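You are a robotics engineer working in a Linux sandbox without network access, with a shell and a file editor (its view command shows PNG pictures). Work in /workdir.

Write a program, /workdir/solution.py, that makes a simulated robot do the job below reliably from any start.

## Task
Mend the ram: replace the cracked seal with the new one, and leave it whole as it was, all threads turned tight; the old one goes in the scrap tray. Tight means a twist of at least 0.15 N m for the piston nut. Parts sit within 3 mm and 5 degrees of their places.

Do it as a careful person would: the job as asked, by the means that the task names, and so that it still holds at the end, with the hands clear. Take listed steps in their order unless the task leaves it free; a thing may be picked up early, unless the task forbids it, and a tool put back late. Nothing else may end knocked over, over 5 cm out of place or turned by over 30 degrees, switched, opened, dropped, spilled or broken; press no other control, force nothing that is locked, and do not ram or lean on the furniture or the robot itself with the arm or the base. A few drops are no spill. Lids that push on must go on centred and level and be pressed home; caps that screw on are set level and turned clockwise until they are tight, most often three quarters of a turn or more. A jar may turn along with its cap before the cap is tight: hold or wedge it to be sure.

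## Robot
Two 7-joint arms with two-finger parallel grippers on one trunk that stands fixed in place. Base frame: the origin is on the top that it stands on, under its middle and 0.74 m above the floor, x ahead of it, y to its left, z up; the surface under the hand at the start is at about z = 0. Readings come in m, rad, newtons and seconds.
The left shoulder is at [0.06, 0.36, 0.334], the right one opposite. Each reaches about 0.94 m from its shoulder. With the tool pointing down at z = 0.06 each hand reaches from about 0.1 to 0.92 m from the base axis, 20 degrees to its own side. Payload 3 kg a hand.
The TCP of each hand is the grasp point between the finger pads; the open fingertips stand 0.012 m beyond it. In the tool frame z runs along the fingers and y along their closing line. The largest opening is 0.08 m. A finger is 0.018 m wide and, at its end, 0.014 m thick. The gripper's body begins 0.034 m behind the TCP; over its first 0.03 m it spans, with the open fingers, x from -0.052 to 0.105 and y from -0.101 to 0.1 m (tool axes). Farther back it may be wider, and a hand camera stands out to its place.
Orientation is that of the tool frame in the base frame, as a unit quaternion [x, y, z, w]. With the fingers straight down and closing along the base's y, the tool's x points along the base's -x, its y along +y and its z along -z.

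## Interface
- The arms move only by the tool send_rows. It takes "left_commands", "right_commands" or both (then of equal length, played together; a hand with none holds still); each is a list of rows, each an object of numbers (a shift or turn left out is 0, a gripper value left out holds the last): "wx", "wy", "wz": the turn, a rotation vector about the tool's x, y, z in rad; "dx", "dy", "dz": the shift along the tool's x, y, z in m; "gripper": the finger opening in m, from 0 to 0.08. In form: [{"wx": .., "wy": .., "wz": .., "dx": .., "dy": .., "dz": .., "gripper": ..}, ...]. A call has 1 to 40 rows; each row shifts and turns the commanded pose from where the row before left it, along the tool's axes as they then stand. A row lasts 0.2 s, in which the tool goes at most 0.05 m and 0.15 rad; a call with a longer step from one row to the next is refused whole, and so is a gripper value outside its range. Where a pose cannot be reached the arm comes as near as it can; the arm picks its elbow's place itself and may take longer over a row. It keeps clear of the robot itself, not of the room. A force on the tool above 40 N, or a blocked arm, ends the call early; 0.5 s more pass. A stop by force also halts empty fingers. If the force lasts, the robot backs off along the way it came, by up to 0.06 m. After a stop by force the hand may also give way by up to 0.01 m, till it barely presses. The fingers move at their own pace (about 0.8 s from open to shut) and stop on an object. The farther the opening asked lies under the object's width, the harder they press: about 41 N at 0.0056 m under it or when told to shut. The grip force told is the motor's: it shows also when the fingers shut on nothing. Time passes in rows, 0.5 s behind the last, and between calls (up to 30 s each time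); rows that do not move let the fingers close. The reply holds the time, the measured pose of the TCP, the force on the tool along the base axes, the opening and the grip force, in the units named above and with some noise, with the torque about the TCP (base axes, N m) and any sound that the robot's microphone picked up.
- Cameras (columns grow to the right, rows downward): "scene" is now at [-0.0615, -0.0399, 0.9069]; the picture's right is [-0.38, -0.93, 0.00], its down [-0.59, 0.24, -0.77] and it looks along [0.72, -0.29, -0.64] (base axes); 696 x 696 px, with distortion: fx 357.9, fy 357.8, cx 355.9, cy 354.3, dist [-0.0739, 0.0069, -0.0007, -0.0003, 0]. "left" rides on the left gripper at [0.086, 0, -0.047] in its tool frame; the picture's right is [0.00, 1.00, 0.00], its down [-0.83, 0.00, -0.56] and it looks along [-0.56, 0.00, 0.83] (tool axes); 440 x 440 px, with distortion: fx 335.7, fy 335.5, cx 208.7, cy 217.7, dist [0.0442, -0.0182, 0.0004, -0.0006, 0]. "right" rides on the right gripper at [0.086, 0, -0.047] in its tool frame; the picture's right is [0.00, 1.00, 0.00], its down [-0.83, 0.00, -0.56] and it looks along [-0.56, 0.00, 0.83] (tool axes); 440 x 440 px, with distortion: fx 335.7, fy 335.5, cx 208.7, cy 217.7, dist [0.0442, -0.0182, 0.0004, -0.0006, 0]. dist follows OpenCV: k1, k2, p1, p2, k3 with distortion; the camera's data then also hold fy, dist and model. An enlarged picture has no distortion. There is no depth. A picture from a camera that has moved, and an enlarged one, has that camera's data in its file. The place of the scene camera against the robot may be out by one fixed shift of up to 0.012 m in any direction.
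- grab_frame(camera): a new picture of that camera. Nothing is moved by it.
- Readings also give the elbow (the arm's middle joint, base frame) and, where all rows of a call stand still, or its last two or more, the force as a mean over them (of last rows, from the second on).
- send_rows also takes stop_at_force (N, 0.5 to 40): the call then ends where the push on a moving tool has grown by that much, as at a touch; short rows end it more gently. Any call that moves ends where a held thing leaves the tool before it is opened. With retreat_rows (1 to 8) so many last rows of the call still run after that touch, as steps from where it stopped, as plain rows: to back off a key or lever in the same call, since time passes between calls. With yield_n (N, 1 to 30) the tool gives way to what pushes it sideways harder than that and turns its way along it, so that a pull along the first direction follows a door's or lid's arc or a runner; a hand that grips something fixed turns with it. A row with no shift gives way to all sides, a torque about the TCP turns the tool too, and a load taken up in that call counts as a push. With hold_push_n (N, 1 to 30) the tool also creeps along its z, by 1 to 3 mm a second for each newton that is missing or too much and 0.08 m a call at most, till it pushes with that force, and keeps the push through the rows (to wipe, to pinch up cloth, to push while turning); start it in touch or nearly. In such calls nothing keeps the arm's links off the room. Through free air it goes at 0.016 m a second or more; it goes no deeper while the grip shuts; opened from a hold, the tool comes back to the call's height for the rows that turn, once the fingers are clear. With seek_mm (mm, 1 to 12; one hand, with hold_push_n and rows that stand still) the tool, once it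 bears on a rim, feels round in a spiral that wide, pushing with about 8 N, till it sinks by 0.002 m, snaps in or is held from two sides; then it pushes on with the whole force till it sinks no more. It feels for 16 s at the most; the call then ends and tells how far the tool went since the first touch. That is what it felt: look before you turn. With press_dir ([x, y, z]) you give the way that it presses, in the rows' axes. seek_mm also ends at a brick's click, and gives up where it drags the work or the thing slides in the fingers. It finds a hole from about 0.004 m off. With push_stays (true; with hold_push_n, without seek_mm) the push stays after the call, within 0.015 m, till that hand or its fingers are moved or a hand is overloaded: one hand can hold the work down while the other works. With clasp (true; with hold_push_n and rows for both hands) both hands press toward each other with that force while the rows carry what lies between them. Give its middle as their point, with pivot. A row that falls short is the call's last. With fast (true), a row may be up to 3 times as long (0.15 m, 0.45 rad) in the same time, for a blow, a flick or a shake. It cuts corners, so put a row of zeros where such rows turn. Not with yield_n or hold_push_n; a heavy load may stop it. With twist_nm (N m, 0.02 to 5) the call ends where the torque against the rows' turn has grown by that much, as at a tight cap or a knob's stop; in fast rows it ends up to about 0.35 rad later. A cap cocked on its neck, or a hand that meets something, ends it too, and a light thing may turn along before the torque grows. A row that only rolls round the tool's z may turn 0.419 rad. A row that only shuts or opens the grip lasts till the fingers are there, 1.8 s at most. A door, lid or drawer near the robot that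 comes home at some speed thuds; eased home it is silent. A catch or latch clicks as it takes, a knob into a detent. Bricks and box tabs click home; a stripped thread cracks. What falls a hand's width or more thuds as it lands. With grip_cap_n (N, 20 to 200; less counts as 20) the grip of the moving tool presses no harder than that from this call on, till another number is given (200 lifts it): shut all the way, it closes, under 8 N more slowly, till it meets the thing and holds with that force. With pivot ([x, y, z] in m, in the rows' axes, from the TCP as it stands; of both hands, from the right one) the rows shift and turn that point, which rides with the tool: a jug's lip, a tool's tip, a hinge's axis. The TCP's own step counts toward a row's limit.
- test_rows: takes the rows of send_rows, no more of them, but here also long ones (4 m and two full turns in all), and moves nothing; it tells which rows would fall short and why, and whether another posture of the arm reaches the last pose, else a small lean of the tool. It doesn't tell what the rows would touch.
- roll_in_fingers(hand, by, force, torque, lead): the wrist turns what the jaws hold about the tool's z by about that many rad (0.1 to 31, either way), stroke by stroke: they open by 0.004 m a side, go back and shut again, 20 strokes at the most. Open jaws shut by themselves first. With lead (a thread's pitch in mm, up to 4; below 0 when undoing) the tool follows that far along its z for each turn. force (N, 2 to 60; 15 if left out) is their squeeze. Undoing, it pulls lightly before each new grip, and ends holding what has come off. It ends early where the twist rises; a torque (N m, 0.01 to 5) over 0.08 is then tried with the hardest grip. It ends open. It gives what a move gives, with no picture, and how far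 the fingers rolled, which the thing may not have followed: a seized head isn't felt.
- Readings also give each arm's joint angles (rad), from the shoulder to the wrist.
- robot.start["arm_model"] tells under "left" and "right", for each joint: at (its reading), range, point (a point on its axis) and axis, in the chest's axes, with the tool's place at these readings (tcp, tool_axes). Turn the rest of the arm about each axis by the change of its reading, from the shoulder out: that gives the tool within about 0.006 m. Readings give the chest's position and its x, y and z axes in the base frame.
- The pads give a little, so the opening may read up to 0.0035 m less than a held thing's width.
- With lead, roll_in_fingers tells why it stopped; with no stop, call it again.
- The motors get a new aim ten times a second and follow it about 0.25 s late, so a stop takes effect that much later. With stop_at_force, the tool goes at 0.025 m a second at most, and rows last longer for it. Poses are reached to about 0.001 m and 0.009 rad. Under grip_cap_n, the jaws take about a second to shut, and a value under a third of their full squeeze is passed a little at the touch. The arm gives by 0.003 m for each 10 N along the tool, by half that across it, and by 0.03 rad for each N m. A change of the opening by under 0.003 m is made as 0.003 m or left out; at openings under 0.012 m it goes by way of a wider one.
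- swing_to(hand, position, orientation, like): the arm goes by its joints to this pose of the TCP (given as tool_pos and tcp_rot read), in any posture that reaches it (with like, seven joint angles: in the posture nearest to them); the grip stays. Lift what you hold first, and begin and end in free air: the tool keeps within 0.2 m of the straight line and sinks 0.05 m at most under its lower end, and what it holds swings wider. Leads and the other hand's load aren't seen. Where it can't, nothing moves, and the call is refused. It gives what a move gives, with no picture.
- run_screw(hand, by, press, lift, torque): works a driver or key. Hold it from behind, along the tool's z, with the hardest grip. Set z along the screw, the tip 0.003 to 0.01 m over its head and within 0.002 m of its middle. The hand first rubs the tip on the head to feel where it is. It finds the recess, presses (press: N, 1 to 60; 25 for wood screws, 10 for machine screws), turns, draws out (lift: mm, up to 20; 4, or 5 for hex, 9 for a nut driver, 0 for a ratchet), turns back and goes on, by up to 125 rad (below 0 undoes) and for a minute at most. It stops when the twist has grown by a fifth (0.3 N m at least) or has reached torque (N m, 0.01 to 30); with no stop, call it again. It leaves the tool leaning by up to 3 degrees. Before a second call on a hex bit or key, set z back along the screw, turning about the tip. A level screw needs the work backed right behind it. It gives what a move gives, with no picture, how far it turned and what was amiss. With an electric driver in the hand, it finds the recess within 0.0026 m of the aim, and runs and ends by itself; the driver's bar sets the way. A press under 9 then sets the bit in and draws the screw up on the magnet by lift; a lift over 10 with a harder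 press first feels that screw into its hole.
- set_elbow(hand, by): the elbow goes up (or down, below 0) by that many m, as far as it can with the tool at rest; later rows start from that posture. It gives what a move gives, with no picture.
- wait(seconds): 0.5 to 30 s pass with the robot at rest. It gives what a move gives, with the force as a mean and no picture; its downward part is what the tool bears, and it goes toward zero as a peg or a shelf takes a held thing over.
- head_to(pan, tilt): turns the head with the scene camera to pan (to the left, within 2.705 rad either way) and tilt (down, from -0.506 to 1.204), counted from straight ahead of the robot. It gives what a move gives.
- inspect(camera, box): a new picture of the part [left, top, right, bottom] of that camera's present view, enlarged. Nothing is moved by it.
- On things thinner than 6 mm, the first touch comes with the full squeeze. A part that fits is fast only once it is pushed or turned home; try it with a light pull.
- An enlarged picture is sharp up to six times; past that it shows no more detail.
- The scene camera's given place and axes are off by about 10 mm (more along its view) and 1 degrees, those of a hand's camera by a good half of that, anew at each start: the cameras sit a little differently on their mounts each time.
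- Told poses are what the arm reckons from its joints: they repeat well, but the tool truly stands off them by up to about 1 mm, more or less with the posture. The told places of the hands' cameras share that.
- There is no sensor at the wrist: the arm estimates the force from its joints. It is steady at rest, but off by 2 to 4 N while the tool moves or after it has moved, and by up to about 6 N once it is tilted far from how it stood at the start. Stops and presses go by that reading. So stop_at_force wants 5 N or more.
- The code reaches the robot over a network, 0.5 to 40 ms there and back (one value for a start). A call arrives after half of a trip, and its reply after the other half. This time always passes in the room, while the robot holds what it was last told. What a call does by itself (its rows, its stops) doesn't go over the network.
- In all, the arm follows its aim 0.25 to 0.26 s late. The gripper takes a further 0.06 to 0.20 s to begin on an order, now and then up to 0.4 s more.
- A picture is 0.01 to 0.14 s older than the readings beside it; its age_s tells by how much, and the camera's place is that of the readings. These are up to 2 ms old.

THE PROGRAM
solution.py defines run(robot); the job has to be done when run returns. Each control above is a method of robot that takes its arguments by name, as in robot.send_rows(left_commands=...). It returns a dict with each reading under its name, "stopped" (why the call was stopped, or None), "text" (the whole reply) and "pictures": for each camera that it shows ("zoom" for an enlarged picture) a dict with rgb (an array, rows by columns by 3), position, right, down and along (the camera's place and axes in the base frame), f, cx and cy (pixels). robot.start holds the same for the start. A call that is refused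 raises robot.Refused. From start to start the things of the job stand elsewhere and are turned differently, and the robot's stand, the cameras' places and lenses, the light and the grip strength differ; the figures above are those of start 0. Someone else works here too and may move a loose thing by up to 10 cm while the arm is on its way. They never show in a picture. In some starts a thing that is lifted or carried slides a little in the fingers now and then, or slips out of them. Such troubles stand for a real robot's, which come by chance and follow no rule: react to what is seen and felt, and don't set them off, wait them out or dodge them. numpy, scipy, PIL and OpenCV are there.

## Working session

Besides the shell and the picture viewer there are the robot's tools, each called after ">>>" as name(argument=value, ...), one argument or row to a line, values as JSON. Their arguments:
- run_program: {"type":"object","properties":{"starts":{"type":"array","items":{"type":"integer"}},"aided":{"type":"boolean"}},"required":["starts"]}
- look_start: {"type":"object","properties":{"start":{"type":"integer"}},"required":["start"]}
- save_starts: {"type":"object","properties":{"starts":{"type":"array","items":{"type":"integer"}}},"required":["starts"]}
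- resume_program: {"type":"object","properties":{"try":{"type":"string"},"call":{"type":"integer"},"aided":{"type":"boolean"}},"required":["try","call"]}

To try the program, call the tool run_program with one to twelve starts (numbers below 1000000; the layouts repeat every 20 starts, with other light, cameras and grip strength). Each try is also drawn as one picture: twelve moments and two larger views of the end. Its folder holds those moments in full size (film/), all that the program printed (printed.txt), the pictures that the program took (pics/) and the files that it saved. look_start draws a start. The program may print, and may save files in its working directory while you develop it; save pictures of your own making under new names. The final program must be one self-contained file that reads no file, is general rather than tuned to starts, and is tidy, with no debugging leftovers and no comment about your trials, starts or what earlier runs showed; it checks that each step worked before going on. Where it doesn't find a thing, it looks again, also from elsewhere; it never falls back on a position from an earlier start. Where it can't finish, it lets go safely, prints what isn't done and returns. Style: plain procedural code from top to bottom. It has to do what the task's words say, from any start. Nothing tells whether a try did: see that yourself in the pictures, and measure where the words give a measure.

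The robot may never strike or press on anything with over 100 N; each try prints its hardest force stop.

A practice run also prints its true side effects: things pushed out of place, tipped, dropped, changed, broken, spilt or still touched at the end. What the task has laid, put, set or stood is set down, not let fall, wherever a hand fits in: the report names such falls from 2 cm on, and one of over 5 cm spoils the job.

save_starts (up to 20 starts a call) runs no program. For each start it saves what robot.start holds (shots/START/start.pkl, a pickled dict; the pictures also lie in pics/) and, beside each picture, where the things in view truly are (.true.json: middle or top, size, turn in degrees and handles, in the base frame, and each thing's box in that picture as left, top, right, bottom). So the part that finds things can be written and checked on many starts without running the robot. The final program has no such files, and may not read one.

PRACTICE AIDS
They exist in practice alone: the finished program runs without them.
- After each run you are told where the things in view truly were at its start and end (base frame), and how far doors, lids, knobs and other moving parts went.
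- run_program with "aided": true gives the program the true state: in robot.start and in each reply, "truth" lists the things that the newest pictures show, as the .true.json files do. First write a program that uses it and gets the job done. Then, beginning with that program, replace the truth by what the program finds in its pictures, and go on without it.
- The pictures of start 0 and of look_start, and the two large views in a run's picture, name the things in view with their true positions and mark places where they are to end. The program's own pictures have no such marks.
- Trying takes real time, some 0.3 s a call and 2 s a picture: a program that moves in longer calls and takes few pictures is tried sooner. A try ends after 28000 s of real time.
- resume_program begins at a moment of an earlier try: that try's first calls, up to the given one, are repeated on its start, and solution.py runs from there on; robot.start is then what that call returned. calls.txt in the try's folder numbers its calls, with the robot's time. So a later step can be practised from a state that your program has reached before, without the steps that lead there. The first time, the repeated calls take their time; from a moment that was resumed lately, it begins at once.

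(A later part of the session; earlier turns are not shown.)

```bash
cd /workdir && cat dev/src/10_head.py dev/src/20_arm.py dev/src/30_move.py
```

```text
"""Mend the ram: strip the piston, swap its cracked seal for the new one and build it up again.

The scene camera gives the lie of the bench, the hand cameras (calibrated on the ram) the exact
places. Every move is checked against a model of the arms and of what stands on the bench.
Lengths are in metres, angles in radians; a pose is a pair (position, axes as columns).
"""
import itertools

import cv2
import numpy as np
from scipy.sparse.csgraph import dijkstra
from scipy.spatial.transform import Rotation

UP = np.array([0.0, 0.0, 1.0])
LEVEL = np.eye(3)
FLIP = np.diag([1.0, -1.0, -1.0])
ORIGIN = (np.zeros(3), LEVEL)
OTHER = {'right': 'left', 'left': 'right'}

# The parts: height of the underside when in place, own height, outer and bore radius, how far
# above the underside the fingers end, and the colour.
PARTS = {
    'piston nut': dict(seat=0.1505, height=0.014, outer=0.0125, bore=0.0063, bite=0.003, colour='steel'),
    'thick washer': dict(seat=0.1455, height=0.005, outer=0.016, bore=0.0075, bite=0.0008, colour='steel'),
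    'cushion sleeve': dict(seat=0.1255, height=0.020, outer=0.013, bore=0.0075, bite=0.004, colour='brass'),
    'buffer ring': dict(seat=0.1165, height=0.009, outer=0.019, bore=0.0075, bite=0.002, colour='red'),
    'piston plate': dict(seat=0.1065, height=0.010, outer=0.0245, bore=0.0075, bite=0.002, colour='steel'),
    'guide ring': dict(seat=0.098, height=0.008, outer=0.025, bore=0.0186, bite=0.002, colour='dark'),
    'backing ring': dict(seat=0.092, height=0.006, outer=0.0255, bore=0.0186, bite=0.0017, colour='white'),
    'cracked seal': dict(seat=0.082, height=0.010, outer=0.0255, bore=0.0186, bite=0.0025, colour='tan'),
    'new seal': dict(seat=0.082, height=0.010, outer=0.0257, bore=0.0186, bite=0.002, colour='azure'),
}
NUT, OLD_SEAL, NEW_SEAL = 'piston nut', 'cracked seal', 'new seal'
RINGS = ['thick washer', 'cushion sleeve', 'buffer ring', 'piston plate', 'guide ring', 'backing ring']
ROD_TOP, HUB_TOP, HUB_RADIUS = 0.169, 0.1065, 0.018
NUT_FLATS, PITCH, THREAD_TURNS = 0.019, 0.00175, 6.05
BOLTS = list(itertools.product((-0.063, 0.063), (-0.043, 0.043)))
MAST = [((-0.035, -0.035, 0), (0.035, 0.035, 0.085)), ((-0.11, -0.028, 0.08), (0.075, 0.028, 0.107)),
        ((-0.12, -0.022, 0.1), (0.018, 0.022, 0.4)), ((-0.2, -0.03, 0.4), (-0.015, 0.03, 0.8))]
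SHEET_LEAN, SHEET_HEIGHT, TRAY_FLOOR = np.radians(26), 0.297, 0.004

# Leaning this far, the palm passes the rod and the hand still stays off the bench.
LEAN = np.radians(48)
REST = np.array([0.0, -0.6, -1.2, 2.0, -0.5, 1.5, 0.3])
LEG = np.array([0.6, 0.6, 0.8, 0.6, 1.1, 0.9, 2.0])  # how far each joint goes in one swing

# The right arm above its foot, stretched upright, as balls (link, x, y, z from the shoulder, radius).
# The left arm is its mirror image.
ARM_BALLS = np.array([
    (0, 0, 0, -0.19, 0.07), (1, 0, 0, -0.11, 0.065), (1, 0, -0.07, 0, 0.06),
    (2, 0, 0.07, 0, 0.06), (2, 0, 0, 0.12, 0.065), (3, 0, 0, 0.22, 0.06), (3, 0.08, 0.055, 0.316, 0.058),
    (4, 0.08, -0.055, 0.316, 0.058), (4, 0, 0, 0.41, 0.06), (5, 0, 0.01, 0.48, 0.06), (5, 0, 0.07, 0.55, 0.04),
    (5, 0, 0.085, 0.62, 0.04), (5, 0, 0.075, 0.7, 0.055), (6, 0, 0, 0.7, 0.055), (6, -0.088, 0, 0.665, 0.05),
    (6, -0.088, 0, 0.72, 0.05), (7, -0.088, 0, 0.78, 0.048), (7, -0.088, 0, 0.845, 0.045),
    (7, -0.088, 0.07, 0.835, 0.045), (7, -0.088, -0.07, 0.835, 0.045), (7, 0.002, 0, 0.848, 0.025),
    (7, -0.088, 0.04, 0.9, 0.022), (7, -0.088, -0.04, 0.9, 0.022)])
BALL_LINK = ARM_BALLS[:, 0].astype(int)
BALL_RADIUS = ARM_BALLS[:, 4]
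GIVE = 0.0003       # how far the arm gives for each newton
LEAST_STEP = 0.001  # how finely it reaches a place
ROOMY = 0.03        # more room than this is no better
SWING_ROOM = 0.02   # the room that a swing by the joints needs
EDGE = 0.06         # change of log colour per pixel that makes an edge

STATE = {}     # the robot, its last readings, and how the job stands
ARMS = {}      # for each hand: the arm's model, what it holds, where it finds the ram
MOUNT = {}     # for each camera: its shift and turn on its mount
WOOD = {}      # for each camera: the colour of the bench
FIXED = {}     # poses of the ram, the leaflet, the tray, the block and the tube
LYING = {}     # poses of the loose parts on the bench


class Unfinished(Exception):
    """The job cannot be carried on."""


# ---------------------------------------------------------------- geometry

def turned(vector):
    return Rotation.from_rotvec(vector).as_matrix()


def turn_of(matrix):
    return Rotation.from_matrix(matrix).as_rotvec()


def unit(vector):
    return vector / np.maximum(np.linalg.norm(vector, axis=-1, keepdims=True), 1e-12)


def wrapped(angle, period=2 * np.pi):
    return (angle + period / 2) % period - period / 2


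def heading(angle):
    return np.stack([np.cos(angle), np.sin(angle), 0 * angle], -1)


def bearing(vector):
    return np.arctan2(vector[..., 1], vector[..., 0])


def circle_of(count):
    return np.arange(count) * 2 * np.pi / count


def pointing(azimuth, lean):
    """Tool axes with the fingers leaning from straight down toward an azimuth, camera in front."""
    ahead = heading(azimuth)
    x = ahead * np.cos(lean) + UP * np.sin(lean)
    z = ahead * np.sin(lean) - UP * np.cos(lean)
    return np.stack([x, np.cross(z, x), z], -1)


def facing(axis):
    """Axes whose z is the given one, turned as little as can be from level."""
    across = np.cross(UP, axis)
    size = np.linalg.norm(across, axis=-1, keepdims=True)
    return turned(unit(across + [1e-9, 0, 0]) * np.arctan2(size, axis[..., 2:]))


def tilt_of(axes):
    return float(np.arccos(np.clip(axes[2, 2], -1, 1)))


def solid(pose, low, high, margin, radius=0.0, wall=None):
    """A box in a pose's axes; a radius rounds it outward in x and y, a wall makes it hollow."""
    low, high = np.array(low, float), np.array(high, float)
    return dict(middle=pose[0] + pose[1] @ (low + high) / 2, axes=pose[1], half=(high - low) / 2,
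                margin=margin, radius=radius, wall=wall)


def round_solid(pose, low, high, radius, margin, wall=None):
    return solid(pose, (0, 0, low), (0, 0, high), margin, radius, wall)


def distance(points, thing):
    """Signed distance of points from a solid."""
    x, y, z = np.moveaxis(np.abs((points - thing['middle']) @ thing['axes']) - thing['half'], -1, 0)
    flat = np.hypot(np.maximum(x, 0), np.maximum(y, 0)) + np.minimum(np.maximum(x, y), 0) - thing['radius']
    if thing['wall']:
        flat = np.maximum(flat, -flat - thing['wall'])
    return np.hypot(np.maximum(flat, 0), np.maximum(z, 0)) + np.minimum(np.maximum(flat, z), 0)


def room_for(points, radii, solids):
    """For each set of balls, the least room to the solids beyond their margins."""
    room = np.full(len(points), ROOMY)
    if not len(points):
        return room
    middle = points.mean(1)
    reach = (np.linalg.norm(points - middle[:, None], axis=2) + radii).max()
    for thing in solids:
        near = distance(middle, thing) < reach + ROOMY + thing['margin']
        if near.any():
            room[near] = np.minimum(room[near], (distance(points[near], thing) - radii).min(1) - thing['margin'])
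    return room


def skin_of(boxes, spacing):
    """Points on the faces of boxes."""
    points = []
    for box in boxes:
        grid = np.array(list(itertools.product(*[np.linspace(-1, 1, int(2 * half / spacing) + 2) for half in box['half']])))
        points.append(box['middle'] + (grid[(np.abs(grid) == 1).any(1)] * box['half']) @ box['axes'].T)
    return np.vstack(points)


def hand_boxes(pose):
    """The gripper's body with its camera, for a pose of the tool."""
    camera = (pose[0] + pose[1] @ (0.086, 0, -0.047), pose[1] @ turned((0, -0.594, 0)))
    boxes = [((-0.02, -0.102, -0.06), (0.02, 0.102, -0.034)), ((-0.03, -0.102, -0.1), (0.03, 0.102, -0.06)),
             ((-0.052, -0.016, -0.08), (-0.03, 0.016, -0.0455)), ((0.03, -0.006, -0.1), (0.085, 0.006, -0.066)),
             ((-0.042, -0.042, -0.155), (0.042, 0.042, -0.1)), ((-0.022, -0.09, -0.135), (0.022, 0.09, -0.1))]
    return [solid(pose, low, high, 0.0) for low, high in boxes] + [solid(camera, (-0.013, -0.013, -0.025), (0.013, 0.013, 0.001), 0.0)]


def finger_boxes(pose, opening):
    boxes = []
    for side, (width, thickness, back, front) in itertools.product(
            (1, -1), ((0.009, 0.014, -0.009, 0.012), (0.01, 0.02, -0.02, -0.009), (0.0105, 0.027, -0.036, -0.02))):
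        near, far = sorted((side * opening / 2, side * (opening / 2 + thickness)))
        boxes.append(solid(pose, (-width, near, back), (width, far, front), 0.0))
    return boxes


HAND_SKIN = skin_of(hand_boxes(ORIGIN), 0.013)
BENCH = solid(ORIGIN, (-2, -2, -1), (2, 2, 0), 0.0)


# ---------------------------------------------------------------- what stands on the bench

def part_solids(name, pose, margin=0.002):
    """A part's pose is that of its middle."""
    top, outer, bore = PARTS[name]['height'] / 2, PARTS[name]['outer'], PARTS[name]['bore']
    steps = [(top, NUT_FLATS / 2), (0.002 - top, outer)] if name == NUT else [(top, outer)]
    return [round_solid(pose, -top, height, radius, margin, radius - bore) for height, radius in steps]


def seated(name, ram):
    return ram[0] + UP * (PARTS[name]['seat'] + PARTS[name]['height'] / 2), ram[1]


def stack_solids(ram):
    """The rod with all that is on it."""
    return ([round_solid(ram, 0.03, ROD_TOP, 0.005, 0.006), round_solid(ram, 0.06, 0.082, 0.025, 0.004),
             round_solid(ram, 0.06, HUB_TOP, HUB_RADIUS, 0.004)]
            + [thing for name in STATE['on rod'] for thing in part_solids(name, seated(name, ram), 0.004)])


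def sheet_of(leaflet):
    return leaflet[0], leaflet[1] @ turned((-SHEET_LEAN, 0, 0))


def solids_of(name, pose):
    """What stands fast on the bench, as solids."""
    if name == 'ram':
        return ([solid(pose, (-0.075, -0.055, 0), (0.075, 0.055, 0.012), 0.002),
                 solid(pose, (-0.04, -0.026, 0), (0.04, 0.026, 0.038), 0.002)]
                + [solid(pose, (x - 0.006, -0.032, 0.019), (x + 0.006, 0.032, 0.032), 0.001) for x in (-0.028, 0.028)]
                + [round_solid((pose[0] + pose[1] @ (*bolt, 0), LEVEL), 0, 0.02, 0.006, 0.002) for bolt in BOLTS])
    if name == 'leaflet':
        return [solid(sheet_of(pose), (-0.21, 0, 0), (0.21, 0.06, SHEET_HEIGHT), 0.012),
                solid(pose, (-0.21, 0.13, 0), (0.21, 0.195, 0.2), 0.012)]
    if name == 'tray':
        return [solid(pose, (-0.07, -0.055, 0), (0.07, 0.055, 0.032), 0.003, wall=0.003)]
    if name == 'block':
        return [solid(pose, (-0.04, -0.04, 0), (0.04, 0.04, 0.01), 0.0015), round_solid(pose, 0, 0.016, 0.015, 0.0015)]
    return [solid(pose, (-0.125, -0.04, 0), (0.125, 0.04, 0.09), 0.015)]


def feet():
    """What the head's mast and the arms stand on."""
    solids = [round_solid(ORIGIN, 0, 0.055, 0.05, 0.005)]
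    for foot in [(arm['shoulder'] * (1, 1, 0), LEVEL) for arm in ARMS.values()]:
        solids += [round_solid(foot, 0, 0.14, 0.07, 0.025), solid(foot, (-0.15, -0.078, 0), (0, 0.078, 0.13), 0.006),
                   solid(foot, (-0.15, -0.09, 0), (0.008, 0.09, 0.02), 0.003)]
    return solids


def bench_solids(without=()):
    """All that a hand has to keep clear of, the head's mast included, but for the things named."""
    solids = feet() + [solid(ORIGIN, low, high, 0.007) for low, high in MAST if 'mast' not in without]
    for name, pose in FIXED.items():
        solids += solids_of(name, pose) * (name not in without)
    if 'ram' in FIXED and 'stack' not in without:
        solids += stack_solids(FIXED['ram'])
    return solids + [thing for name, pose in LYING.items() if name not in without for thing in part_solids(name, pose)]

# ---------------------------------------------------------------- the arms

def load_arm(hand, start):
    model, chest = start['arm_model'][hand], np.array(start['chest position'])
    low, high = np.array(model['range']).T
    arm = ARMS[hand] = dict(
        at=np.array(model['at']), low=low, high=high, point=np.array(model['point']) + chest,
        axis=unit(np.array(model['axis'])), tcp=np.array(model['tcp']) + chest,
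        tool=turned(turn_of(np.array(model['tool_axes']).T)), ram=None, holds=None, gripped=0.0)
    arm['shoulder'] = arm['point'][0]
    turns, shifts = links(hand, np.zeros((1, 7)))
    upright = arm['shoulder'] + ARM_BALLS[:, 1:4] * (1, 1 if hand == 'right' else -1, 1)
    arm['balls'] = np.einsum('kji,kj->ki', turns[0, BALL_LINK], upright - shifts[0, BALL_LINK])


def links(hand, joints):
    """How each link is turned and shifted from where the arm's model has it."""
    arm = ARMS[hand]
    own = turned(((joints - arm['at'])[..., None] * arm['axis']).reshape(-1, 3)).reshape(-1, 7, 3, 3)
    slide = arm['point'] - np.einsum('nkij,kj->nki', own, arm['point'])
    turns, shifts = np.tile(LEVEL, (len(joints), 8, 1, 1)), np.zeros((len(joints), 8, 3))
    for k in range(7):
        shifts[:, k + 1] = shifts[:, k] + (turns[:, k] @ slide[:, k, :, None])[..., 0]
        turns[:, k + 1] = turns[:, k] @ own[:, k]
    return turns, shifts


def tool_at(hand, joints):
    turns, shifts = links(hand, np.atleast_2d(joints))
    return turns[:, 7] @ ARMS[hand]['tcp'] + shifts[:, 7], turns[:, 7] @ ARMS[hand]['tool']


def balls_at(hand, joints):
    turns, shifts = links(hand, np.atleast_2d(joints))
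    return np.einsum('nkij,kj->nki', turns[:, BALL_LINK], ARMS[hand]['balls']) + shifts[:, BALL_LINK]


def strain(hand, joints):
    """How awkward postures are (near the joints' ends, twisted, or with a straight wrist), and its slope."""
    arm = ARMS[hand]
    above, below = np.exp((arm['low'] - joints) / 0.15), np.exp((joints - arm['high']) / 0.15)
    cost, slope = 3 * (above + below).sum(1), 20 * (below - above)
    straight = np.exp(-(joints[:, 5] / 0.25) ** 2)
    slope[:, 2] += 0.6 * joints[:, 2]
    slope[:, 5] -= 32 * joints[:, 5] * straight
    return cost + 0.3 * joints[:, 2] ** 2 + straight, slope


def solve_joints(hand, places, axes, joints, steps, ease=0.15):
    """Joint angles for tool poses, from given ones on, and whether they get there."""
    arm = ARMS[hand]
    joints = np.array(joints, float)
    low, high = np.minimum(arm['low'] + 0.03, joints), np.maximum(arm['high'] - 0.03, joints)
    stuck = np.zeros(joints.shape, bool)
    for step in range(steps + 1):
        turns, shifts = links(hand, joints)
        tcp = turns[:, 7] @ arm['tcp'] + shifts[:, 7]
        miss = np.hstack([places - tcp, 0.3 * turn_of(axes @ (turns[:, 7] @ arm['tool']).transpose(0, 2, 1))])
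        if step == steps:
            return joints, np.linalg.norm(miss, axis=1) < 0.002
        about = np.einsum('nkij,kj->nki', turns[:, :7], arm['axis'])
        through = np.einsum('nkij,kj->nki', turns[:, :7], arm['point']) + shifts[:, :7]
        effect = np.concatenate([np.cross(about, tcp[:, None] - through), 0.3 * about], 2) * ~stuck[..., None]
        relief = -ease * np.clip(strain(hand, joints)[1], -1, 1) * (step < 0.7 * steps)
        rest = miss - np.einsum('nki,nk->ni', effect, relief)
        change = relief + (effect @ np.linalg.solve(effect.transpose(0, 2, 1) @ effect + 2e-4 * np.eye(6), rest[..., None]))[..., 0]
        joints += change * np.minimum(1, 0.5 / np.maximum(np.abs(change).max(1, keepdims=True), 1e-9))
        stuck = (joints < low) | (joints > high)
        joints = np.clip(joints, low, high)


def first_guesses(hand, places, axes):
    """Three postures for each pose to start from, with the last joint already rolled about right."""
    arm = ARMS[hand]
    swing = bearing(places - 0.2 * axes[:, :, 2] - arm['shoulder']) * arm['axis'][0, 2]
    guesses = []
    for twist, bend in ((0.0, 1.3), (2.0, 0.8), (-2.0, 0.8)):
        joints = np.column_stack([swing, np.tile((0.2, 0, 2.2, twist, bend, 0), (len(places), 1))])
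        wanted = tool_at(hand, joints)[1].transpose(0, 2, 1) @ axes
        roll = np.arctan2(wanted[:, 1, 0] - wanted[:, 0, 1], wanted[:, 0, 0] + wanted[:, 1, 1]) * roll_sense(hand)
        middle = (arm['low'][6] + arm['high'][6]) / 2
        joints[:, 6] = middle + wrapped(roll - middle)
        guesses.append(np.clip(joints, arm['low'] + 0.03, arm['high'] - 0.03))
    return guesses


def roll_sense(hand):
    return np.sign(ARMS[hand]['axis'][6] @ ARMS[hand]['tool'][:, 2])


def hand_room(places, axes, opening, solids, load=()):
    """Room round the hand and its load; none if it would go into the bench."""
    skin = np.vstack([HAND_SKIN, skin_of(finger_boxes(ORIGIN, opening), 0.007), *load])
    rooms = []
    for first in range(0, len(places), 500):
        points = places[first:first + 500, None] + skin @ axes[first:first + 500].transpose(0, 2, 1)
        above = (points[:, :len(HAND_SKIN), 2].min(1) > 0.003) & (points[:, :, 2].min(1) > -0.002)
        rooms.append(np.where(above, room_for(points, 0.0, solids), -1))
    return np.concatenate(rooms)


def gaps(balls, these, others, those):
    apart = np.linalg.norm(balls[:, these, None] - others[:, None, those], axis=3)
    return (apart - BALL_RADIUS[these, None] - BALL_RADIUS[those]).min((1, 2))


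def arm_room(hand, joints, solids, other):
    """Room round the arm: to the bench and its things, to itself, and to the other arm's posture."""
    balls, others = balls_at(hand, joints), balls_at(OTHER[hand], other)
    arm = (BALL_LINK > 2) & (BALL_LINK < 7)
    return np.min([room_for(balls[:, arm], BALL_RADIUS[arm] + 0.008, solids),
                   (balls[:, arm, 2] - BALL_RADIUS[arm]).min(1) - 0.01,
                   gaps(balls, BALL_LINK >= 6, balls, BALL_LINK <= 3) - 0.012,
                   gaps(balls, BALL_LINK < 7, others, BALL_LINK >= 0) - 0.015,
                   gaps(balls, BALL_LINK == 7, others, BALL_LINK < 7) - 0.015], 0)


def tightness(room):
    return np.where(room > 0, 2 * (1 - np.minimum(room, ROOMY) / ROOMY) ** 2, np.inf)


def postures(hand, places, axes, opening, solids, like=None):
    """The easiest posture for each tool pose, and its cost (infinite where there is none)."""
    cost = tightness(hand_room(places, axes, opening, solids))
    best, least = np.zeros((len(places), 7)), np.full(len(places), np.inf)
    free = np.flatnonzero(np.isfinite(cost) & (np.linalg.norm(places - ARMS[hand]['shoulder'], axis=1) < 0.97))
    if not len(free):
        return best, least
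    guesses = first_guesses(hand, places[free], axes[free]) if like is None else [np.broadcast_to(like, best.shape)[free]]
    for guess in guesses:
        joints, there = solve_joints(hand, places[free], axes[free], guess, 40 if like is None else 20)
        total = np.where(there, cost[free] + strain(hand, joints)[0] + tightness(arm_room(hand, joints, solids, REST)), np.inf)
        better = total < least[free]
        best[free[better]], least[free[better]] = joints[better], total[better]
    return best, least


# ---------------------------------------------------------------- moving

def call(control, **arguments):
    reply = getattr(STATE['robot'], control)(**arguments)
    if 'left_tool_pos' in reply:
        STATE['readings'] = reply
    return reply


def pose_of(hand):
    readings = STATE['readings']
    return np.array(readings[hand + '_tool_pos']), Rotation.from_quat(readings[hand + '_tcp_rot']).as_matrix()


def joints_of(hand):
    return np.array(STATE['readings'][hand + '_joint angles'])


def opening_of(hand):
    return STATE['readings'][hand + '_opening']


def shifted(pose, vector):
    return pose[0] + vector, pose[1]


def line(start, end, step=0.035, long_way=False):
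    """Poses from one (left out) to another; the turn about the vertical goes the short or the long way."""
    spin = wrapped(bearing(end[1][:, 1]) - bearing(start[1][:, 1]))
    spin -= 2 * np.pi * np.sign(spin) * long_way
    rest = turn_of(start[1].T @ turned(-UP * spin) @ end[1])
    count = int(np.ceil(max(np.linalg.norm(end[0] - start[0]) / step, (abs(spin) + np.linalg.norm(rest)) / 0.14, 1e-3)))
    return [(start[0] + (end[0] - start[0]) * share, turned(UP * spin * share) @ start[1] @ turned(rest * share))
            for share in np.arange(1, count + 1) / count]


def rows_through(poses):
    return [dict(zip(('dx', 'dy', 'dz', 'wx', 'wy', 'wz'), map(float, [*(b[0] - a[0]) @ a[1], *turn_of(a[1].T @ b[1])])))
            for a, b in zip(poses, poses[1:])]


def send(hand, rows, **options):
    """Plays rows; tells whether they ran to their end."""
    for first in range(0, len(rows), 40):
        if call('send_rows', **{hand + '_commands': rows[first:first + 40]}, **options)['stopped']:
            return False
    return True


def within_reach(hand, poses):
    """The robot's own word on a path that begins where the hand is."""
    rows = rows_through(poses[:-1:len(poses) // 39 + 1] + poses[-1:])
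    return 'fall short' not in call('test_rows', **{hand + '_commands': rows})['text']


def run_along(hand, poses):
    return send(hand, rows_through(poses)) and np.linalg.norm(pose_of(hand)[0] - poses[-1][0]) < 0.01


def move(hand, goal, step=0.03, **options):
    start = pose_of(hand)
    return send(hand, rows_through([start] + line(start, goal, step)) + [{}], **options)


def lift(hand, height, step=0.03, **options):
    return move(hand, shifted(pose_of(hand), UP * height), step, **options)


def settle(hand, goal):
    """Takes out what the arm falls short of a pose, across, in height and in turn, as far as its least step allows."""
    for within in LEAST_STEP * np.array([0.5, 0.5, 0.55, 0.6, 0.7, 0.8]):
        place, axes = pose_of(hand)
        miss = goal[0] - place
        miss *= np.hypot(miss, (miss[1], miss[0], 0)) > within
        askew = np.linalg.norm(turn_of(axes.T @ goal[1])) > 0.012
        if not (miss.any() or askew):
            break
        move(hand, (place + miss, goal[1] if askew else axes), 0.01)


def unwind(hand, joints):
    """Rolls the wrist back to where it stands in a posture."""
    roll = (joints[6] - joints_of(hand)[6]) * roll_sense(hand)
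    count = int(abs(roll) / 0.3) + 1
    send(hand, [{'wz': float(roll / count)}] * count)


def open_to(hand, opening):
    send(hand, [{'gripper': float(min(opening, 0.08))}])
    ARMS[hand]['holds'] = None


def load_of(hand):
    """Points round the part that the hand holds, in tool axes."""
    if not ARMS[hand]['holds']:
        return []
    name, (place, axes) = ARMS[hand]['holds']
    rim = PARTS[name]['outer'] * heading(circle_of(16))
    return [place + (rim * size + UP * side * PARTS[name]['height'] / 2) @ axes.T for side in (1, -1) for size in (1, 0.5)]


def surroundings(hand, without=()):
    other = pose_of(OTHER[hand])
    return bench_solids(without) + hand_boxes(other) + finger_boxes(other, opening_of(OTHER[hand]))


def arm_follows(hand, joints, poses, solids):
    """The posture at the end of a path, or None where the arm can't follow it freely."""
    track = [joints]
    for place, axes in poses[1:]:
        following, there = solve_joints(hand, place[None], axes[None], [track[-1]], 4, 0.02)
        if not there[0] or np.abs(following[0] - track[-1]).max() > 0.7:
            return None
        track.append(following[0])
    rooms = arm_room(hand, np.array(track), solids, joints_of(OTHER[hand]))
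    return track[-1] if rooms.min() > min(-0.005, rooms[0] - 0.002) else None


def follow(hand, joints, poses, solids, room=0.0):
    """The same for a path on which the hand and its load need room, too."""
    rooms = hand_room(*map(np.array, zip(*poses)), opening_of(hand), solids, load_of(hand))
    return None if rooms.min() < min(room, rooms[0] - 0.001, max(rooms[-1] - 0.001, 0)) else arm_follows(hand, joints, poses, solids)


def glide(hand, goal, joints):
    """Goes up, across and down to a pose, as low as there is room; tells whether it got there."""
    start, solids = pose_of(hand), surroundings(hand)
    floor = max(start[0][2], goal[0][2])
    for long_way, height in itertools.product((False, True), [0.0, floor] + [z for z in (0.08, 0.13, 0.21, 0.26, 0.33, 0.4) if z > floor]):
        over = [shifted(pose, UP * max(height - pose[0][2], 0)) for pose in (start, goal)]
        path = [start] + line(start, over[0]) + [over[0]] + line(over[0], over[1], long_way=long_way) + [over[1]] + line(over[1], goal)
        end = follow(hand, joints_of(hand), path, solids, 0.012)
        if end is not None and np.abs(end - joints).max() < 1.5 and within_reach(hand, path):
            return run_along(hand, path)
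    return False


def room_in(hand, joints, solids):
    """Room round the arm, the hand and its load in some postures."""
    return np.minimum(hand_room(*tool_at(hand, joints), opening_of(hand), solids, load_of(hand)),
                      arm_room(hand, joints, solids, joints_of(OTHER[hand])) + 0.015)


def way_up(hand, pose, joints, solids):
    """A path straight up from a pose till there is room to swing, and the posture at its end."""
    path, top = [pose], joints
    for height in (0.03, 0.06, 0.1, 0.15):
        longer = [pose] + line(pose, shifted(pose, UP * height))
        end = follow(hand, joints, longer, solids) if room_in(hand, top[None], solids)[0] < ROOMY else None
        if end is None:
            break
        path, top = longer, end
    return path, top


def passable(hand, start, end, solids):
    """Whether the joints can go straight from one posture to another; near a tight end less room will do."""
    for step in (0.25, 0.03):
        joints = np.linspace(start, end, int(np.abs(end - start).max() / step) + 3)
        rooms, places = room_in(hand, joints, solids), tool_at(hand, joints)[0]
        needs = [rooms[k] - 0.002 + 0.1 * np.linalg.norm(places - places[k], axis=1) for k in (0, -1)]
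        if (rooms < np.minimum(SWING_ROOM, np.minimum(*needs))).any():
            return False
    return True


def waypoints(hand, start, end, solids):
    """Free postures above and beside the straight way of the joints."""
    random = STATE['random']
    joints = start + np.clip(random.uniform(-0.4, 1.4, (160, 1)), 0, 1) * (end - start)
    places, axes = tool_at(hand, joints)
    offsets = random.uniform(0.2, 1, (160, 1)) * (random.normal(0, 0.13, (160, 3)) + UP * 0.3)
    joints = solve_joints(hand, places + offsets, turned(random.normal(0, 0.15, (160, 3))) @ axes, joints, 10)[0]
    return joints[room_in(hand, joints, solids) > SWING_ROOM + 0.004]


def route(hand, start, end, solids):
    """Postures by way of which the joints get freely from one posture to another; none if there is no way."""
    if passable(hand, start, end, solids):
        return [end]
    nodes = np.vstack([start, end, waypoints(hand, start, end, solids)])
    places, cleared = tool_at(hand, nodes)[0], set()
    costs = 0.1 + np.linalg.norm(places[:, None] - places, axis=2) + 0.15 * np.linalg.norm(nodes[:, None] - nodes, axis=2)
    for _ in range(300):
        following = dijkstra(costs, indices=1, return_predecessors=True)[1]
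        if following[0] < 0:
            break
        path = [0]
        while path[-1] != 1:
            path.append(following[path[-1]])
        for one, other in zip(path, path[1:]):
            if (one, other) not in cleared and not passable(hand, nodes[one], nodes[other], solids):
                costs[one, other] = costs[other, one] = np.inf
                break
            cleared.add((one, other))
        else:
            return list(nodes[path[1:]])
    return []


def swing_through(hand, stations):
    """Goes by the joints through some postures, in legs so short that the arm takes them straight."""
    for end in stations:
        start = joints_of(hand)
        for joints in np.linspace(start, end, int(np.max(np.abs(end - start) / LEG)) + 2)[1:]:
            place, axes = (value[0] for value in tool_at(hand, joints))
            try:
                if call('swing_to', hand=hand, position=place.tolist(), like=joints.tolist(),
                        orientation=Rotation.from_matrix(axes).as_quat().tolist())['stopped']:
                    return False
            except STATE['robot'].Refused:
                return False
    return bool(stations)


def swing(hand, goal, joints):
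    """Goes up, over by the joints and down to a pose; tells whether it got there."""
    load, solids = ARMS[hand]['holds'], surroundings(hand) + [BENCH]
    coming, top = way_up(hand, goal, joints, solids)
    for _ in range(2):
        leaving, _ = way_up(hand, pose_of(hand), joints_of(hand), solids)
        if len(leaving) > 1 and not has_lost(hand, load) and within_reach(hand, leaving):
            run_along(hand, leaving)
        if not has_lost(hand, load) and swing_through(hand, route(hand, joints_of(hand), top, solids)):
            path = [pose_of(hand), *coming[::-1]]
            return len(coming) == 1 or (within_reach(hand, path) and run_along(hand, path))
    return False


def travel(hand, goal, joints):
    """Takes the hand to a pose, in about the given posture; tells whether it got there."""
    load = ARMS[hand]['holds']
    return glide(hand, goal, joints) or (not has_lost(hand, load) and swing(hand, goal, joints))


def swings_aside(hand):
    return np.abs(joints_of(hand) - REST).max() < 0.1 or swing(hand, tuple(value[0] for value in tool_at(hand, REST)), REST)


def rest(hand):
    """Takes the arm off to its side, out of the work and out of the head's view; the other one first, where that hems it in."""
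    for _ in range(4):
        if swings_aside(hand) or (swings_aside(OTHER[hand]) and swings_aside(hand)):
            return
        lift(hand, 0.05, stop_at_force=10)
    raise Unfinished(f'the {hand} arm finds no way to its side')


def still_holds(hand):
    if STATE['readings'][hand + '_grasp_force'] < 8 or opening_of(hand) < max(0.003, ARMS[hand]['gripped'] - 0.005):
        ARMS[hand]['holds'] = None
    return ARMS[hand]['holds'] is not None


def has_lost(hand, load):
    return load is not None and not still_holds(hand)
```

```bash
cd /workdir && cat dev/src/60_handle.py
```

```text
# ---------------------------------------------------------------- gripping, and setting down

def width_of(name):
    return NUT_FLATS if name == NUT else 2 * PARTS[name]['outer']


def goes_on_hub(name):
    return PARTS[name]['bore'] > HUB_RADIUS


def gape_for(name):
    return width_of(name) + 0.014


def fingertips(axes, lean, height):
    """Places of the TCP that put leaning fingers on the z axis, with their lowest edge at a height."""
    aside = 0.009 * min(1.0, lean / LEAN)
    return UP * (height + (0.009 - abs(aside)) * abs(np.sin(lean))) - axes @ (-aside, 0, 0.012)


def fingers_at(azimuths, leans, height):
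    """The same for some azimuths at each of some leans, as places and axes."""
    return (np.concatenate([fingertips(pointing(azimuths, lean), lean, height) for lean in leans]),
            np.concatenate([pointing(azimuths, lean) for lean in leans]))


def grips(name, pose, leans, count=24):
    """Tool poses that take a part across its rim; the nut's are square to its flats."""
    azimuths = circle_of(6 if name == NUT and count <= 24 else count) + np.pi / 6
    places, axes = fingers_at(azimuths, leans, PARTS[name]['bite'] - PARTS[name]['height'] / 2)
    return pose[0] + places @ pose[1].T, pose[1] @ axes


def righting(axis):
    """For a part's axis in tool axes: the lean of the hand on the bench that rights it best, and how far it stays tipped."""
    lean = np.clip(np.arctan2(axis[..., 0], np.abs(axis[..., 1]) - axis[..., 2]), -0.43, LEAN + 0.04)
    return lean, np.arccos(np.clip(axis[..., 0] * np.sin(lean) - axis[..., 2] * np.cos(lean), -1, 1))


def approaches(hand, places, axes, away, opening, solids, extra=0.0):
    """Those tool poses that a hand can come to in a straight line from some way off, easiest first."""
    away = np.broadcast_to(away, places.shape)
    there, cost = postures(hand, places, axes, opening, solids)
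    free = np.flatnonzero(np.isfinite(cost))
    if not len(free):
        return []
    before, more = postures(hand, places[free] + away[free], axes[free], opening, solids, there[free])
    cost = (cost + extra)[free] + 0.5 * more + (0.5 if ARMS[hand]['holds'] else 0.15) * np.abs(before - joints_of(hand)).max(1)
    return [dict(hand=hand, cost=cost[k], pose=(places[free[k]], axes[free[k]]), away=away[free[k]], opening=opening,
                 there=there[free[k]], before=before[k]) for k in np.argsort(cost) if np.isfinite(cost[k])]


def easiest_first(ways):
    return sorted(ways, key=lambda way: way['cost'])


def stand_off(way):
    """Takes the hand to where an approach begins; into the planned posture where the arm's own choice would be in the way."""
    hand, start = way['hand'], shifted(way['pose'], way['away'])
    onward, there = line(start, way['pose'], 0.02), travel(hand, start, way['before'])
    if there and arm_follows(hand, joints_of(hand), [start, *onward], surroundings(hand)) is None:
        there = swing(hand, start, way['before'])
    return there and within_reach(hand, [pose_of(hand), *onward])


def differs(way, other):
    return other['hand'] != way['hand'] or np.abs(other['before'] - way['before']).max() > 0.3


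def first_reached(ways):
    """Takes a hand to the start of the first approach that works out, and tells which; None if there is none."""
    for _ in range(8):
        if not ways:
            break
        way = ways[0]
        hand, load = way['hand'], ARMS[way['hand']]['holds']
        rest(OTHER[hand])
        if not load and abs(opening_of(hand) - way['opening']) > 0.002:
            open_to(hand, way['opening'])
        reached = stand_off(way)
        if has_lost(hand, load):
            break
        if reached:
            return way
        ways = [other for other in ways if differs(way, other)]
    return None


def hold(hand, name, pose):
    """Notes where a part sits in the hand. Taken across its rim it is centred; of a ring, either face may be its top."""
    place, axes = pose_of(hand)
    offset, turn = (pose[0] - place) @ axes, axes.T @ pose[1]
    offset[1] *= abs(offset[1]) > 0.01
    ARMS[hand].update(holds=(name, (offset, turn @ FLIP if name != NUT and turn[2, 2] > 0 else turn)), gripped=opening_of(hand))


def held_pose(hand):
    (place, axes), (offset, turn) = pose_of(hand), ARMS[hand]['holds'][1]
    return place + axes @ offset, axes @ turn


def carrying(hand, places, axes):
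    """Tool poses that bring the held part to some poses."""
    offset, turn = ARMS[hand]['holds'][1]
    return places - axes @ turn.T @ offset, axes @ turn.T


def laying(hand, floors, azimuths):
    """Tool poses that lay the held part, as level as can be, on each of some places from each of some sides."""
    name, (offset, turn) = ARMS[hand]['holds']
    tips, axes = fingers_at(azimuths, [righting(turn[:, 2])[0]], 0.0)
    places = UP * depth_of(name, axes[0] @ turn) - axes @ offset
    places = floors[:, None] + places + UP * max(0, tips[0, 2] - places[0, 2])
    return places.reshape(-1, 3), np.tile(axes, (len(floors), 1, 1))


def close_on(hand, name, pose, grip, about=None):
    """Goes in to a grip and shuts the fingers; tells whether they have the part: squarely, or anyhow at about a given width."""
    gape = opening_of(hand)
    if move(hand, grip, 0.01, stop_at_force=12) or np.linalg.norm(pose_of(hand)[0] - grip[0]) < 0.002:
        settle(hand, grip)
        send(hand, [{'gripper': 0.0}])
        low, high = (about - 0.0075, about + 0.005) if about else (width_of(name) - 0.004, width_of(name) + 0.0015)
        if max(low, 0.003) < opening_of(hand) < high:
            hold(hand, name, pose)
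            return True
        open_to(hand, gape)
    return False


def bear_down(hand, way, force):
    """Lowers the hand by a way, bears there with about a force and eases off; tells how much it fell short."""
    goal = pose_of(hand)[0][2] - way
    for _ in range(3):
        before = pose_of(hand)[0][2] - goal
        free = lift(hand, -before - GIVE * force, 0.002, stop_at_force=min(40, 1.5 * force + 4))
        short = pose_of(hand)[0][2] - goal
        if free:
            lift(hand, short + GIVE * force)
        if free or short < 0.001 or before - short < 0.0007:
            break
    return short


def set_down(way, floor=0.0):
    """From the start of an approach, sets the held part down and backs off; tells whether it lies there."""
    hand = way['hand']
    name = ARMS[hand]['holds'][0]
    move(hand, shifted(way['pose'], UP * 0.014), 0.015, stop_at_force=12)
    if not still_holds(hand):
        return False
    bear_down(hand, pose_of(hand)[0][2] - way['pose'][0][2], 5)
    if not still_holds(hand):
        return False
    place = held_pose(hand)[0] * (1, 1, 0) + UP * (floor + PARTS[name]['height'] / 2)
    upright = tilt_of(held_pose(hand)[1]) < 0.8
    open_to(hand, opening_of(hand) + 0.01)
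    move(hand, shifted(way['pose'], way['away']), 0.02)
    quality, pose = find_flat([picture(hand)], name, place, 0.012) if upright else (0.0, None)
    if quality > 0.65:
        LYING[name] = pose
    return quality > 0.65


def hangs_on_hub(name):
    return off_rod(LYING[name][0]) < 0.02


def way_out(name):
    """How far a loose part has to be lifted: off the bench, or over the end of the rod."""
    return UP * (ROD_TOP + 0.03 - LYING[name][0][2] if hangs_on_hub(name) else 0.05)


def square_ways(name, hand, lean):
    """Ways to take a part that lies flat so that it sits level in a hand that leans so."""
    if tilt_of(LYING[name][1]) > 0.03 or hangs_on_hub(name):
        return []
    return approaches(hand, *grips(name, LYING[name], [lean]), way_out(name), gape_for(name), bench_solids((name,)))


def loose_grips(name):
    """Kinds of grip for a part however it lies: across its rim, by its wall or by its faces.
    Each is places, axes, the width between the fingers, the play beside that, and a cost."""
    (place, turn), hangs = LYING[name], hangs_on_hub(name)
    outer, bore, height = (PARTS[name][key] for key in ('outer', 'bore', 'height'))
    leans = np.radians(np.arange(-48, 73, 12))
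    if abs(turn[2, 2]) < 0.4:
        leans, sides = np.radians(np.arange(-24, 49, 6)), circle_of(36)
        rim, faces = (fingers_at(bearing(turn[:, 2]) + aside, leans, -0.005) for aside in (sides, circle_of(2) + np.pi / 2))
        return [(place + rim[0], rim[1], 2 * outer, 0.014, np.tile(6 * np.abs(np.sin(sides)), len(leans))),
                (place + faces[0], faces[1], height, 0.014, 1.0)]
    places, axes = map(np.concatenate, zip(*[grips(name, (place + UP * 0.001, face), leans, 48) for face in (turn, turn @ FLIP)]))
    outward = np.repeat([turn[:, 2], -turn[:, 2]], len(places) // 2, 0)
    kinds = [(places, axes, 2 * outer, 0.014, 0.0), (places + 0.35 * height * outward, axes, 2 * outer, 0.008, 4.0)]
    if hangs:
        kinds.append((places - 0.003 * outward, axes, 2 * outer, 0.014, -2.0))
    if goes_on_hub(name):
        kinds += [(places + side * (outer + bore) / 2 * axes[:, :, 1], axes, outer - bore, 0.014, 1.0 + 4 * hangs) for side in (1, -1)]
    return kinds


def loose_ways(name):
    """Ways to take a part however it lies; those that can right it come first."""
    ways, whim = [], heading(STATE['random'].uniform(0, 2 * np.pi, 1))[0]  # so that a second try comes from another side
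    for hand, (places, axes, width, play, doubt) in itertools.product(OTHER, loose_grips(name)):
        axis = LYING[name][1][:, 2] @ axes
        tipped = righting(axis if name == NUT else axis * np.copysign(1, -axis[:, 2:]))[1]
        extra = doubt + 6 * tipped + 8 * np.abs(axes[:, 2, 1]) * hangs_on_hub(name) + 0.4 * axes[:, :, 1] @ whim
        ways += [dict(way, about=width) for way in approaches(hand, places, axes, way_out(name), width + play, bench_solids((name,)), extra)]
    return easiest_first(ways)


def parking_ways(hand, then):
    """Ways to set the held part on the bare bench; then names a hand and a lean that are to take it from there."""
    name, ram, solids = ARMS[hand]['holds'][0], FIXED['ram'][0], bench_solids()
    spots = STATE['bare'][room_for(STATE['bare'][:, None] + UP * 0.01, PARTS[name]['outer'], solids + STATE['kept free']) > 0.015]
    spots = nearest_first(spots[(np.linalg.norm(spots - ram, axis=1) > 0.14) & (spots[:, 0] > 0.1)], ram)
    ways = []
    for first in range(0, min(len(spots), 720), 40):
        batch, sides = spots[first:first + 40], circle_of(12)
        extra = 8 * np.linalg.norm(batch - ram, axis=1) + 3 * ~in_sight(ram + UP * 0.2, batch + UP * 0.1, solids)
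        if then:
            places, axes = grips(name, (UP * PARTS[name]['height'] / 2, LEVEL), then[1:], count=12)
            places, axes = (batch[:, None] + places).reshape(-1, 3), np.tile(axes, (len(batch), 1, 1))
            joints, cost = postures(then[0], places, axes, gape_for(name), solids)
            cost = np.maximum(cost, postures(then[0], places + UP * 0.05, axes, gape_for(name), solids, joints)[1])
            extra += np.minimum(cost.reshape(len(batch), -1).min(1), 8)
        ways = easiest_first(ways + approaches(hand, *laying(hand, batch, sides), UP * 0.05, gape_for(name), solids, np.repeat(extra, len(sides))))
        if len(ways) > 8 and ways[0]['cost'] < 8 * np.linalg.norm(batch[-1] - ram) + 3:
            break
    return ways


def park(hand, then=None):
    """Sets the held part down on the bench; tells whether it lies where it was meant to."""
    name = ARMS[hand]['holds'][0]
    way = first_reached(parking_ways(hand, then))
    if way is None and ARMS[hand]['holds']:
        raise Unfinished(f'there is no place to set the {name} down')
    return way is not None and set_down(way)


def put_down(hand, name, then=None):
    """Parks a part that the hand should be holding; finds it again where it has got away."""
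    if not (still_holds(hand) and park(hand, then)):
        recover(name, pose_of(hand)[0])


def pick(name, way):
    """From the start of an approach, picks a part up after a last look; tells the hand that holds it, or None."""
    hand, known, view = way['hand'], LYING[name], picture(way['hand'])
    if tilt_of(known[1]) < 0.03:
        quality, pose = find_flat([view], name, known[0], 0.012)
    else:
        quality, pose = match_part([view], name, [(grid_round(known[0], 0.005, 0.001), known[1])], 0.0015,
                                   (0.002, 0.002, 0.0007, 0.02, 0.02), bench_solids((name, 'mast')))
    if quality < 0.6:
        recover(name, known[0])
        return None
    LYING[name] = pose
    spin = wrapped(bearing(pose[1][:, 0]) - bearing(known[1][:, 0]), np.pi / 3) * (name == NUT and 'about' not in way)
    if np.linalg.norm(pose[0] - known[0]) > 0.004 or abs(spin) > 0.2:
        return None
    twist = turned(UP * spin)
    grip = pose[0] + twist @ (way['pose'][0] - known[0]), twist @ way['pose'][1]
    move(hand, shifted(grip, way['away'] / 2), 0.02)
    if close_on(hand, name, (pose[0], twist @ known[1]), grip, way.get('about')):
        del LYING[name]
    move(hand, shifted(grip, way['away']), 0.015)
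    if still_holds(hand):
        return hand
    recover(name, pose[0])
    return None


def pull_costs(name, places, axes, pulls, solids):
    """For each pull and each tool pose: how little it frees a part, and how tight it gets for the hand."""
    place, outer = LYING[name][0], PARTS[name]['outer']
    free = STATE['bare'][room_for(STATE['bare'][:, None] + UP * 0.02, 0.05, solids) > 0.02]
    room = sum(room_for(place + share * pulls[:, None], outer, solids) for share in (0.25, 0.5, 1))
    remains = np.linalg.norm(place + pulls[:, None] - free, axis=2).min(1)
    return (60 * remains - 100 * room)[:, None] + [tightness(hand_room(places + pull, axes, 0.0, solids)) for pull in pulls]


def drag(name):
    """Draws a part out toward the free bench, with the shut fingertips in its bore, on its top or on its near rim."""
    (place, turn), pulls, leans = LYING[name], 0.04 * heading(circle_of(16)), np.radians(np.arange(-36, 61, 12))
    for caution, aside in ((1.0, 0.0), (1.0, 0.7), (0.4, 0.0), (0.4, 0.7))[::1 if tilt_of(turn) < 0.1 else 2]:
        places, axes = fingers_at(circle_of(36), leans, place[2] + depth_of(name, turn) * (aside > 0 or not goes_on_hub(name)))
        places += place * (1, 1, 0) - aside * PARTS[name]['outer'] * unit(axes[:, :, 2] * (1, 1, 0))
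        solids = [dict(thing, margin=caution * thing['margin']) for thing in bench_solids((name,))]
        extra = pull_costs(name, places, axes, pulls, solids).min(0) + np.repeat(np.abs(leans), 36)
        way = first_reached(easiest_first(way for hand in OTHER for way in approaches(hand, places, axes, way_out(name), 0.0, solids, extra)))
        if way:
            break
    else:
        raise Unfinished(f'the {name} lies where no hand gets at it')
    hand, pull = way['hand'], pulls[np.argmin(pull_costs(name, way['pose'][0][None], way['pose'][1][None], pulls, solids))]
    bear_down(hand, way['away'][2], 5)
    lift(hand, -5 * GIVE)
    move(hand, shifted(pose_of(hand), pull), 0.005, stop_at_force=15)
    lift(hand, way['away'][2], stop_at_force=15)
    recover(name, place + pull)


def shift(name, then=None):
    """Moves a part from where it lies awkwardly to a free place."""
    STATE['kept free'].append(round_solid((LYING[name][0], LEVEL), -0.01, 0.01, 0.0, 0.0))
    ways = loose_ways(name)
    hand = pull_off(name, ways) if name in (OLD_SEAL, NEW_SEAL) and hangs_on_hub(name) else None
    if hand is None:
        way = first_reached(ways)
        hand = pick(name, way) if way else drag(name)
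    if hand:
        put_down(hand, name, then)


def fetch(name, hand, lean):
    """Picks a part up so that it sits level in a hand that leans so; tells whether it did,
    which it does not where the part has dropped onto the rod."""
    for attempt in range(10):
        if name not in LYING:
            return False
        way = first_reached(square_ways(name, hand, lean)) if attempt % 4 < 3 else None
        if way is None:
            shift(name, (hand, lean))
        elif pick(name, way):
            return True
    raise Unfinished(f'the {name} could not be picked up')
```

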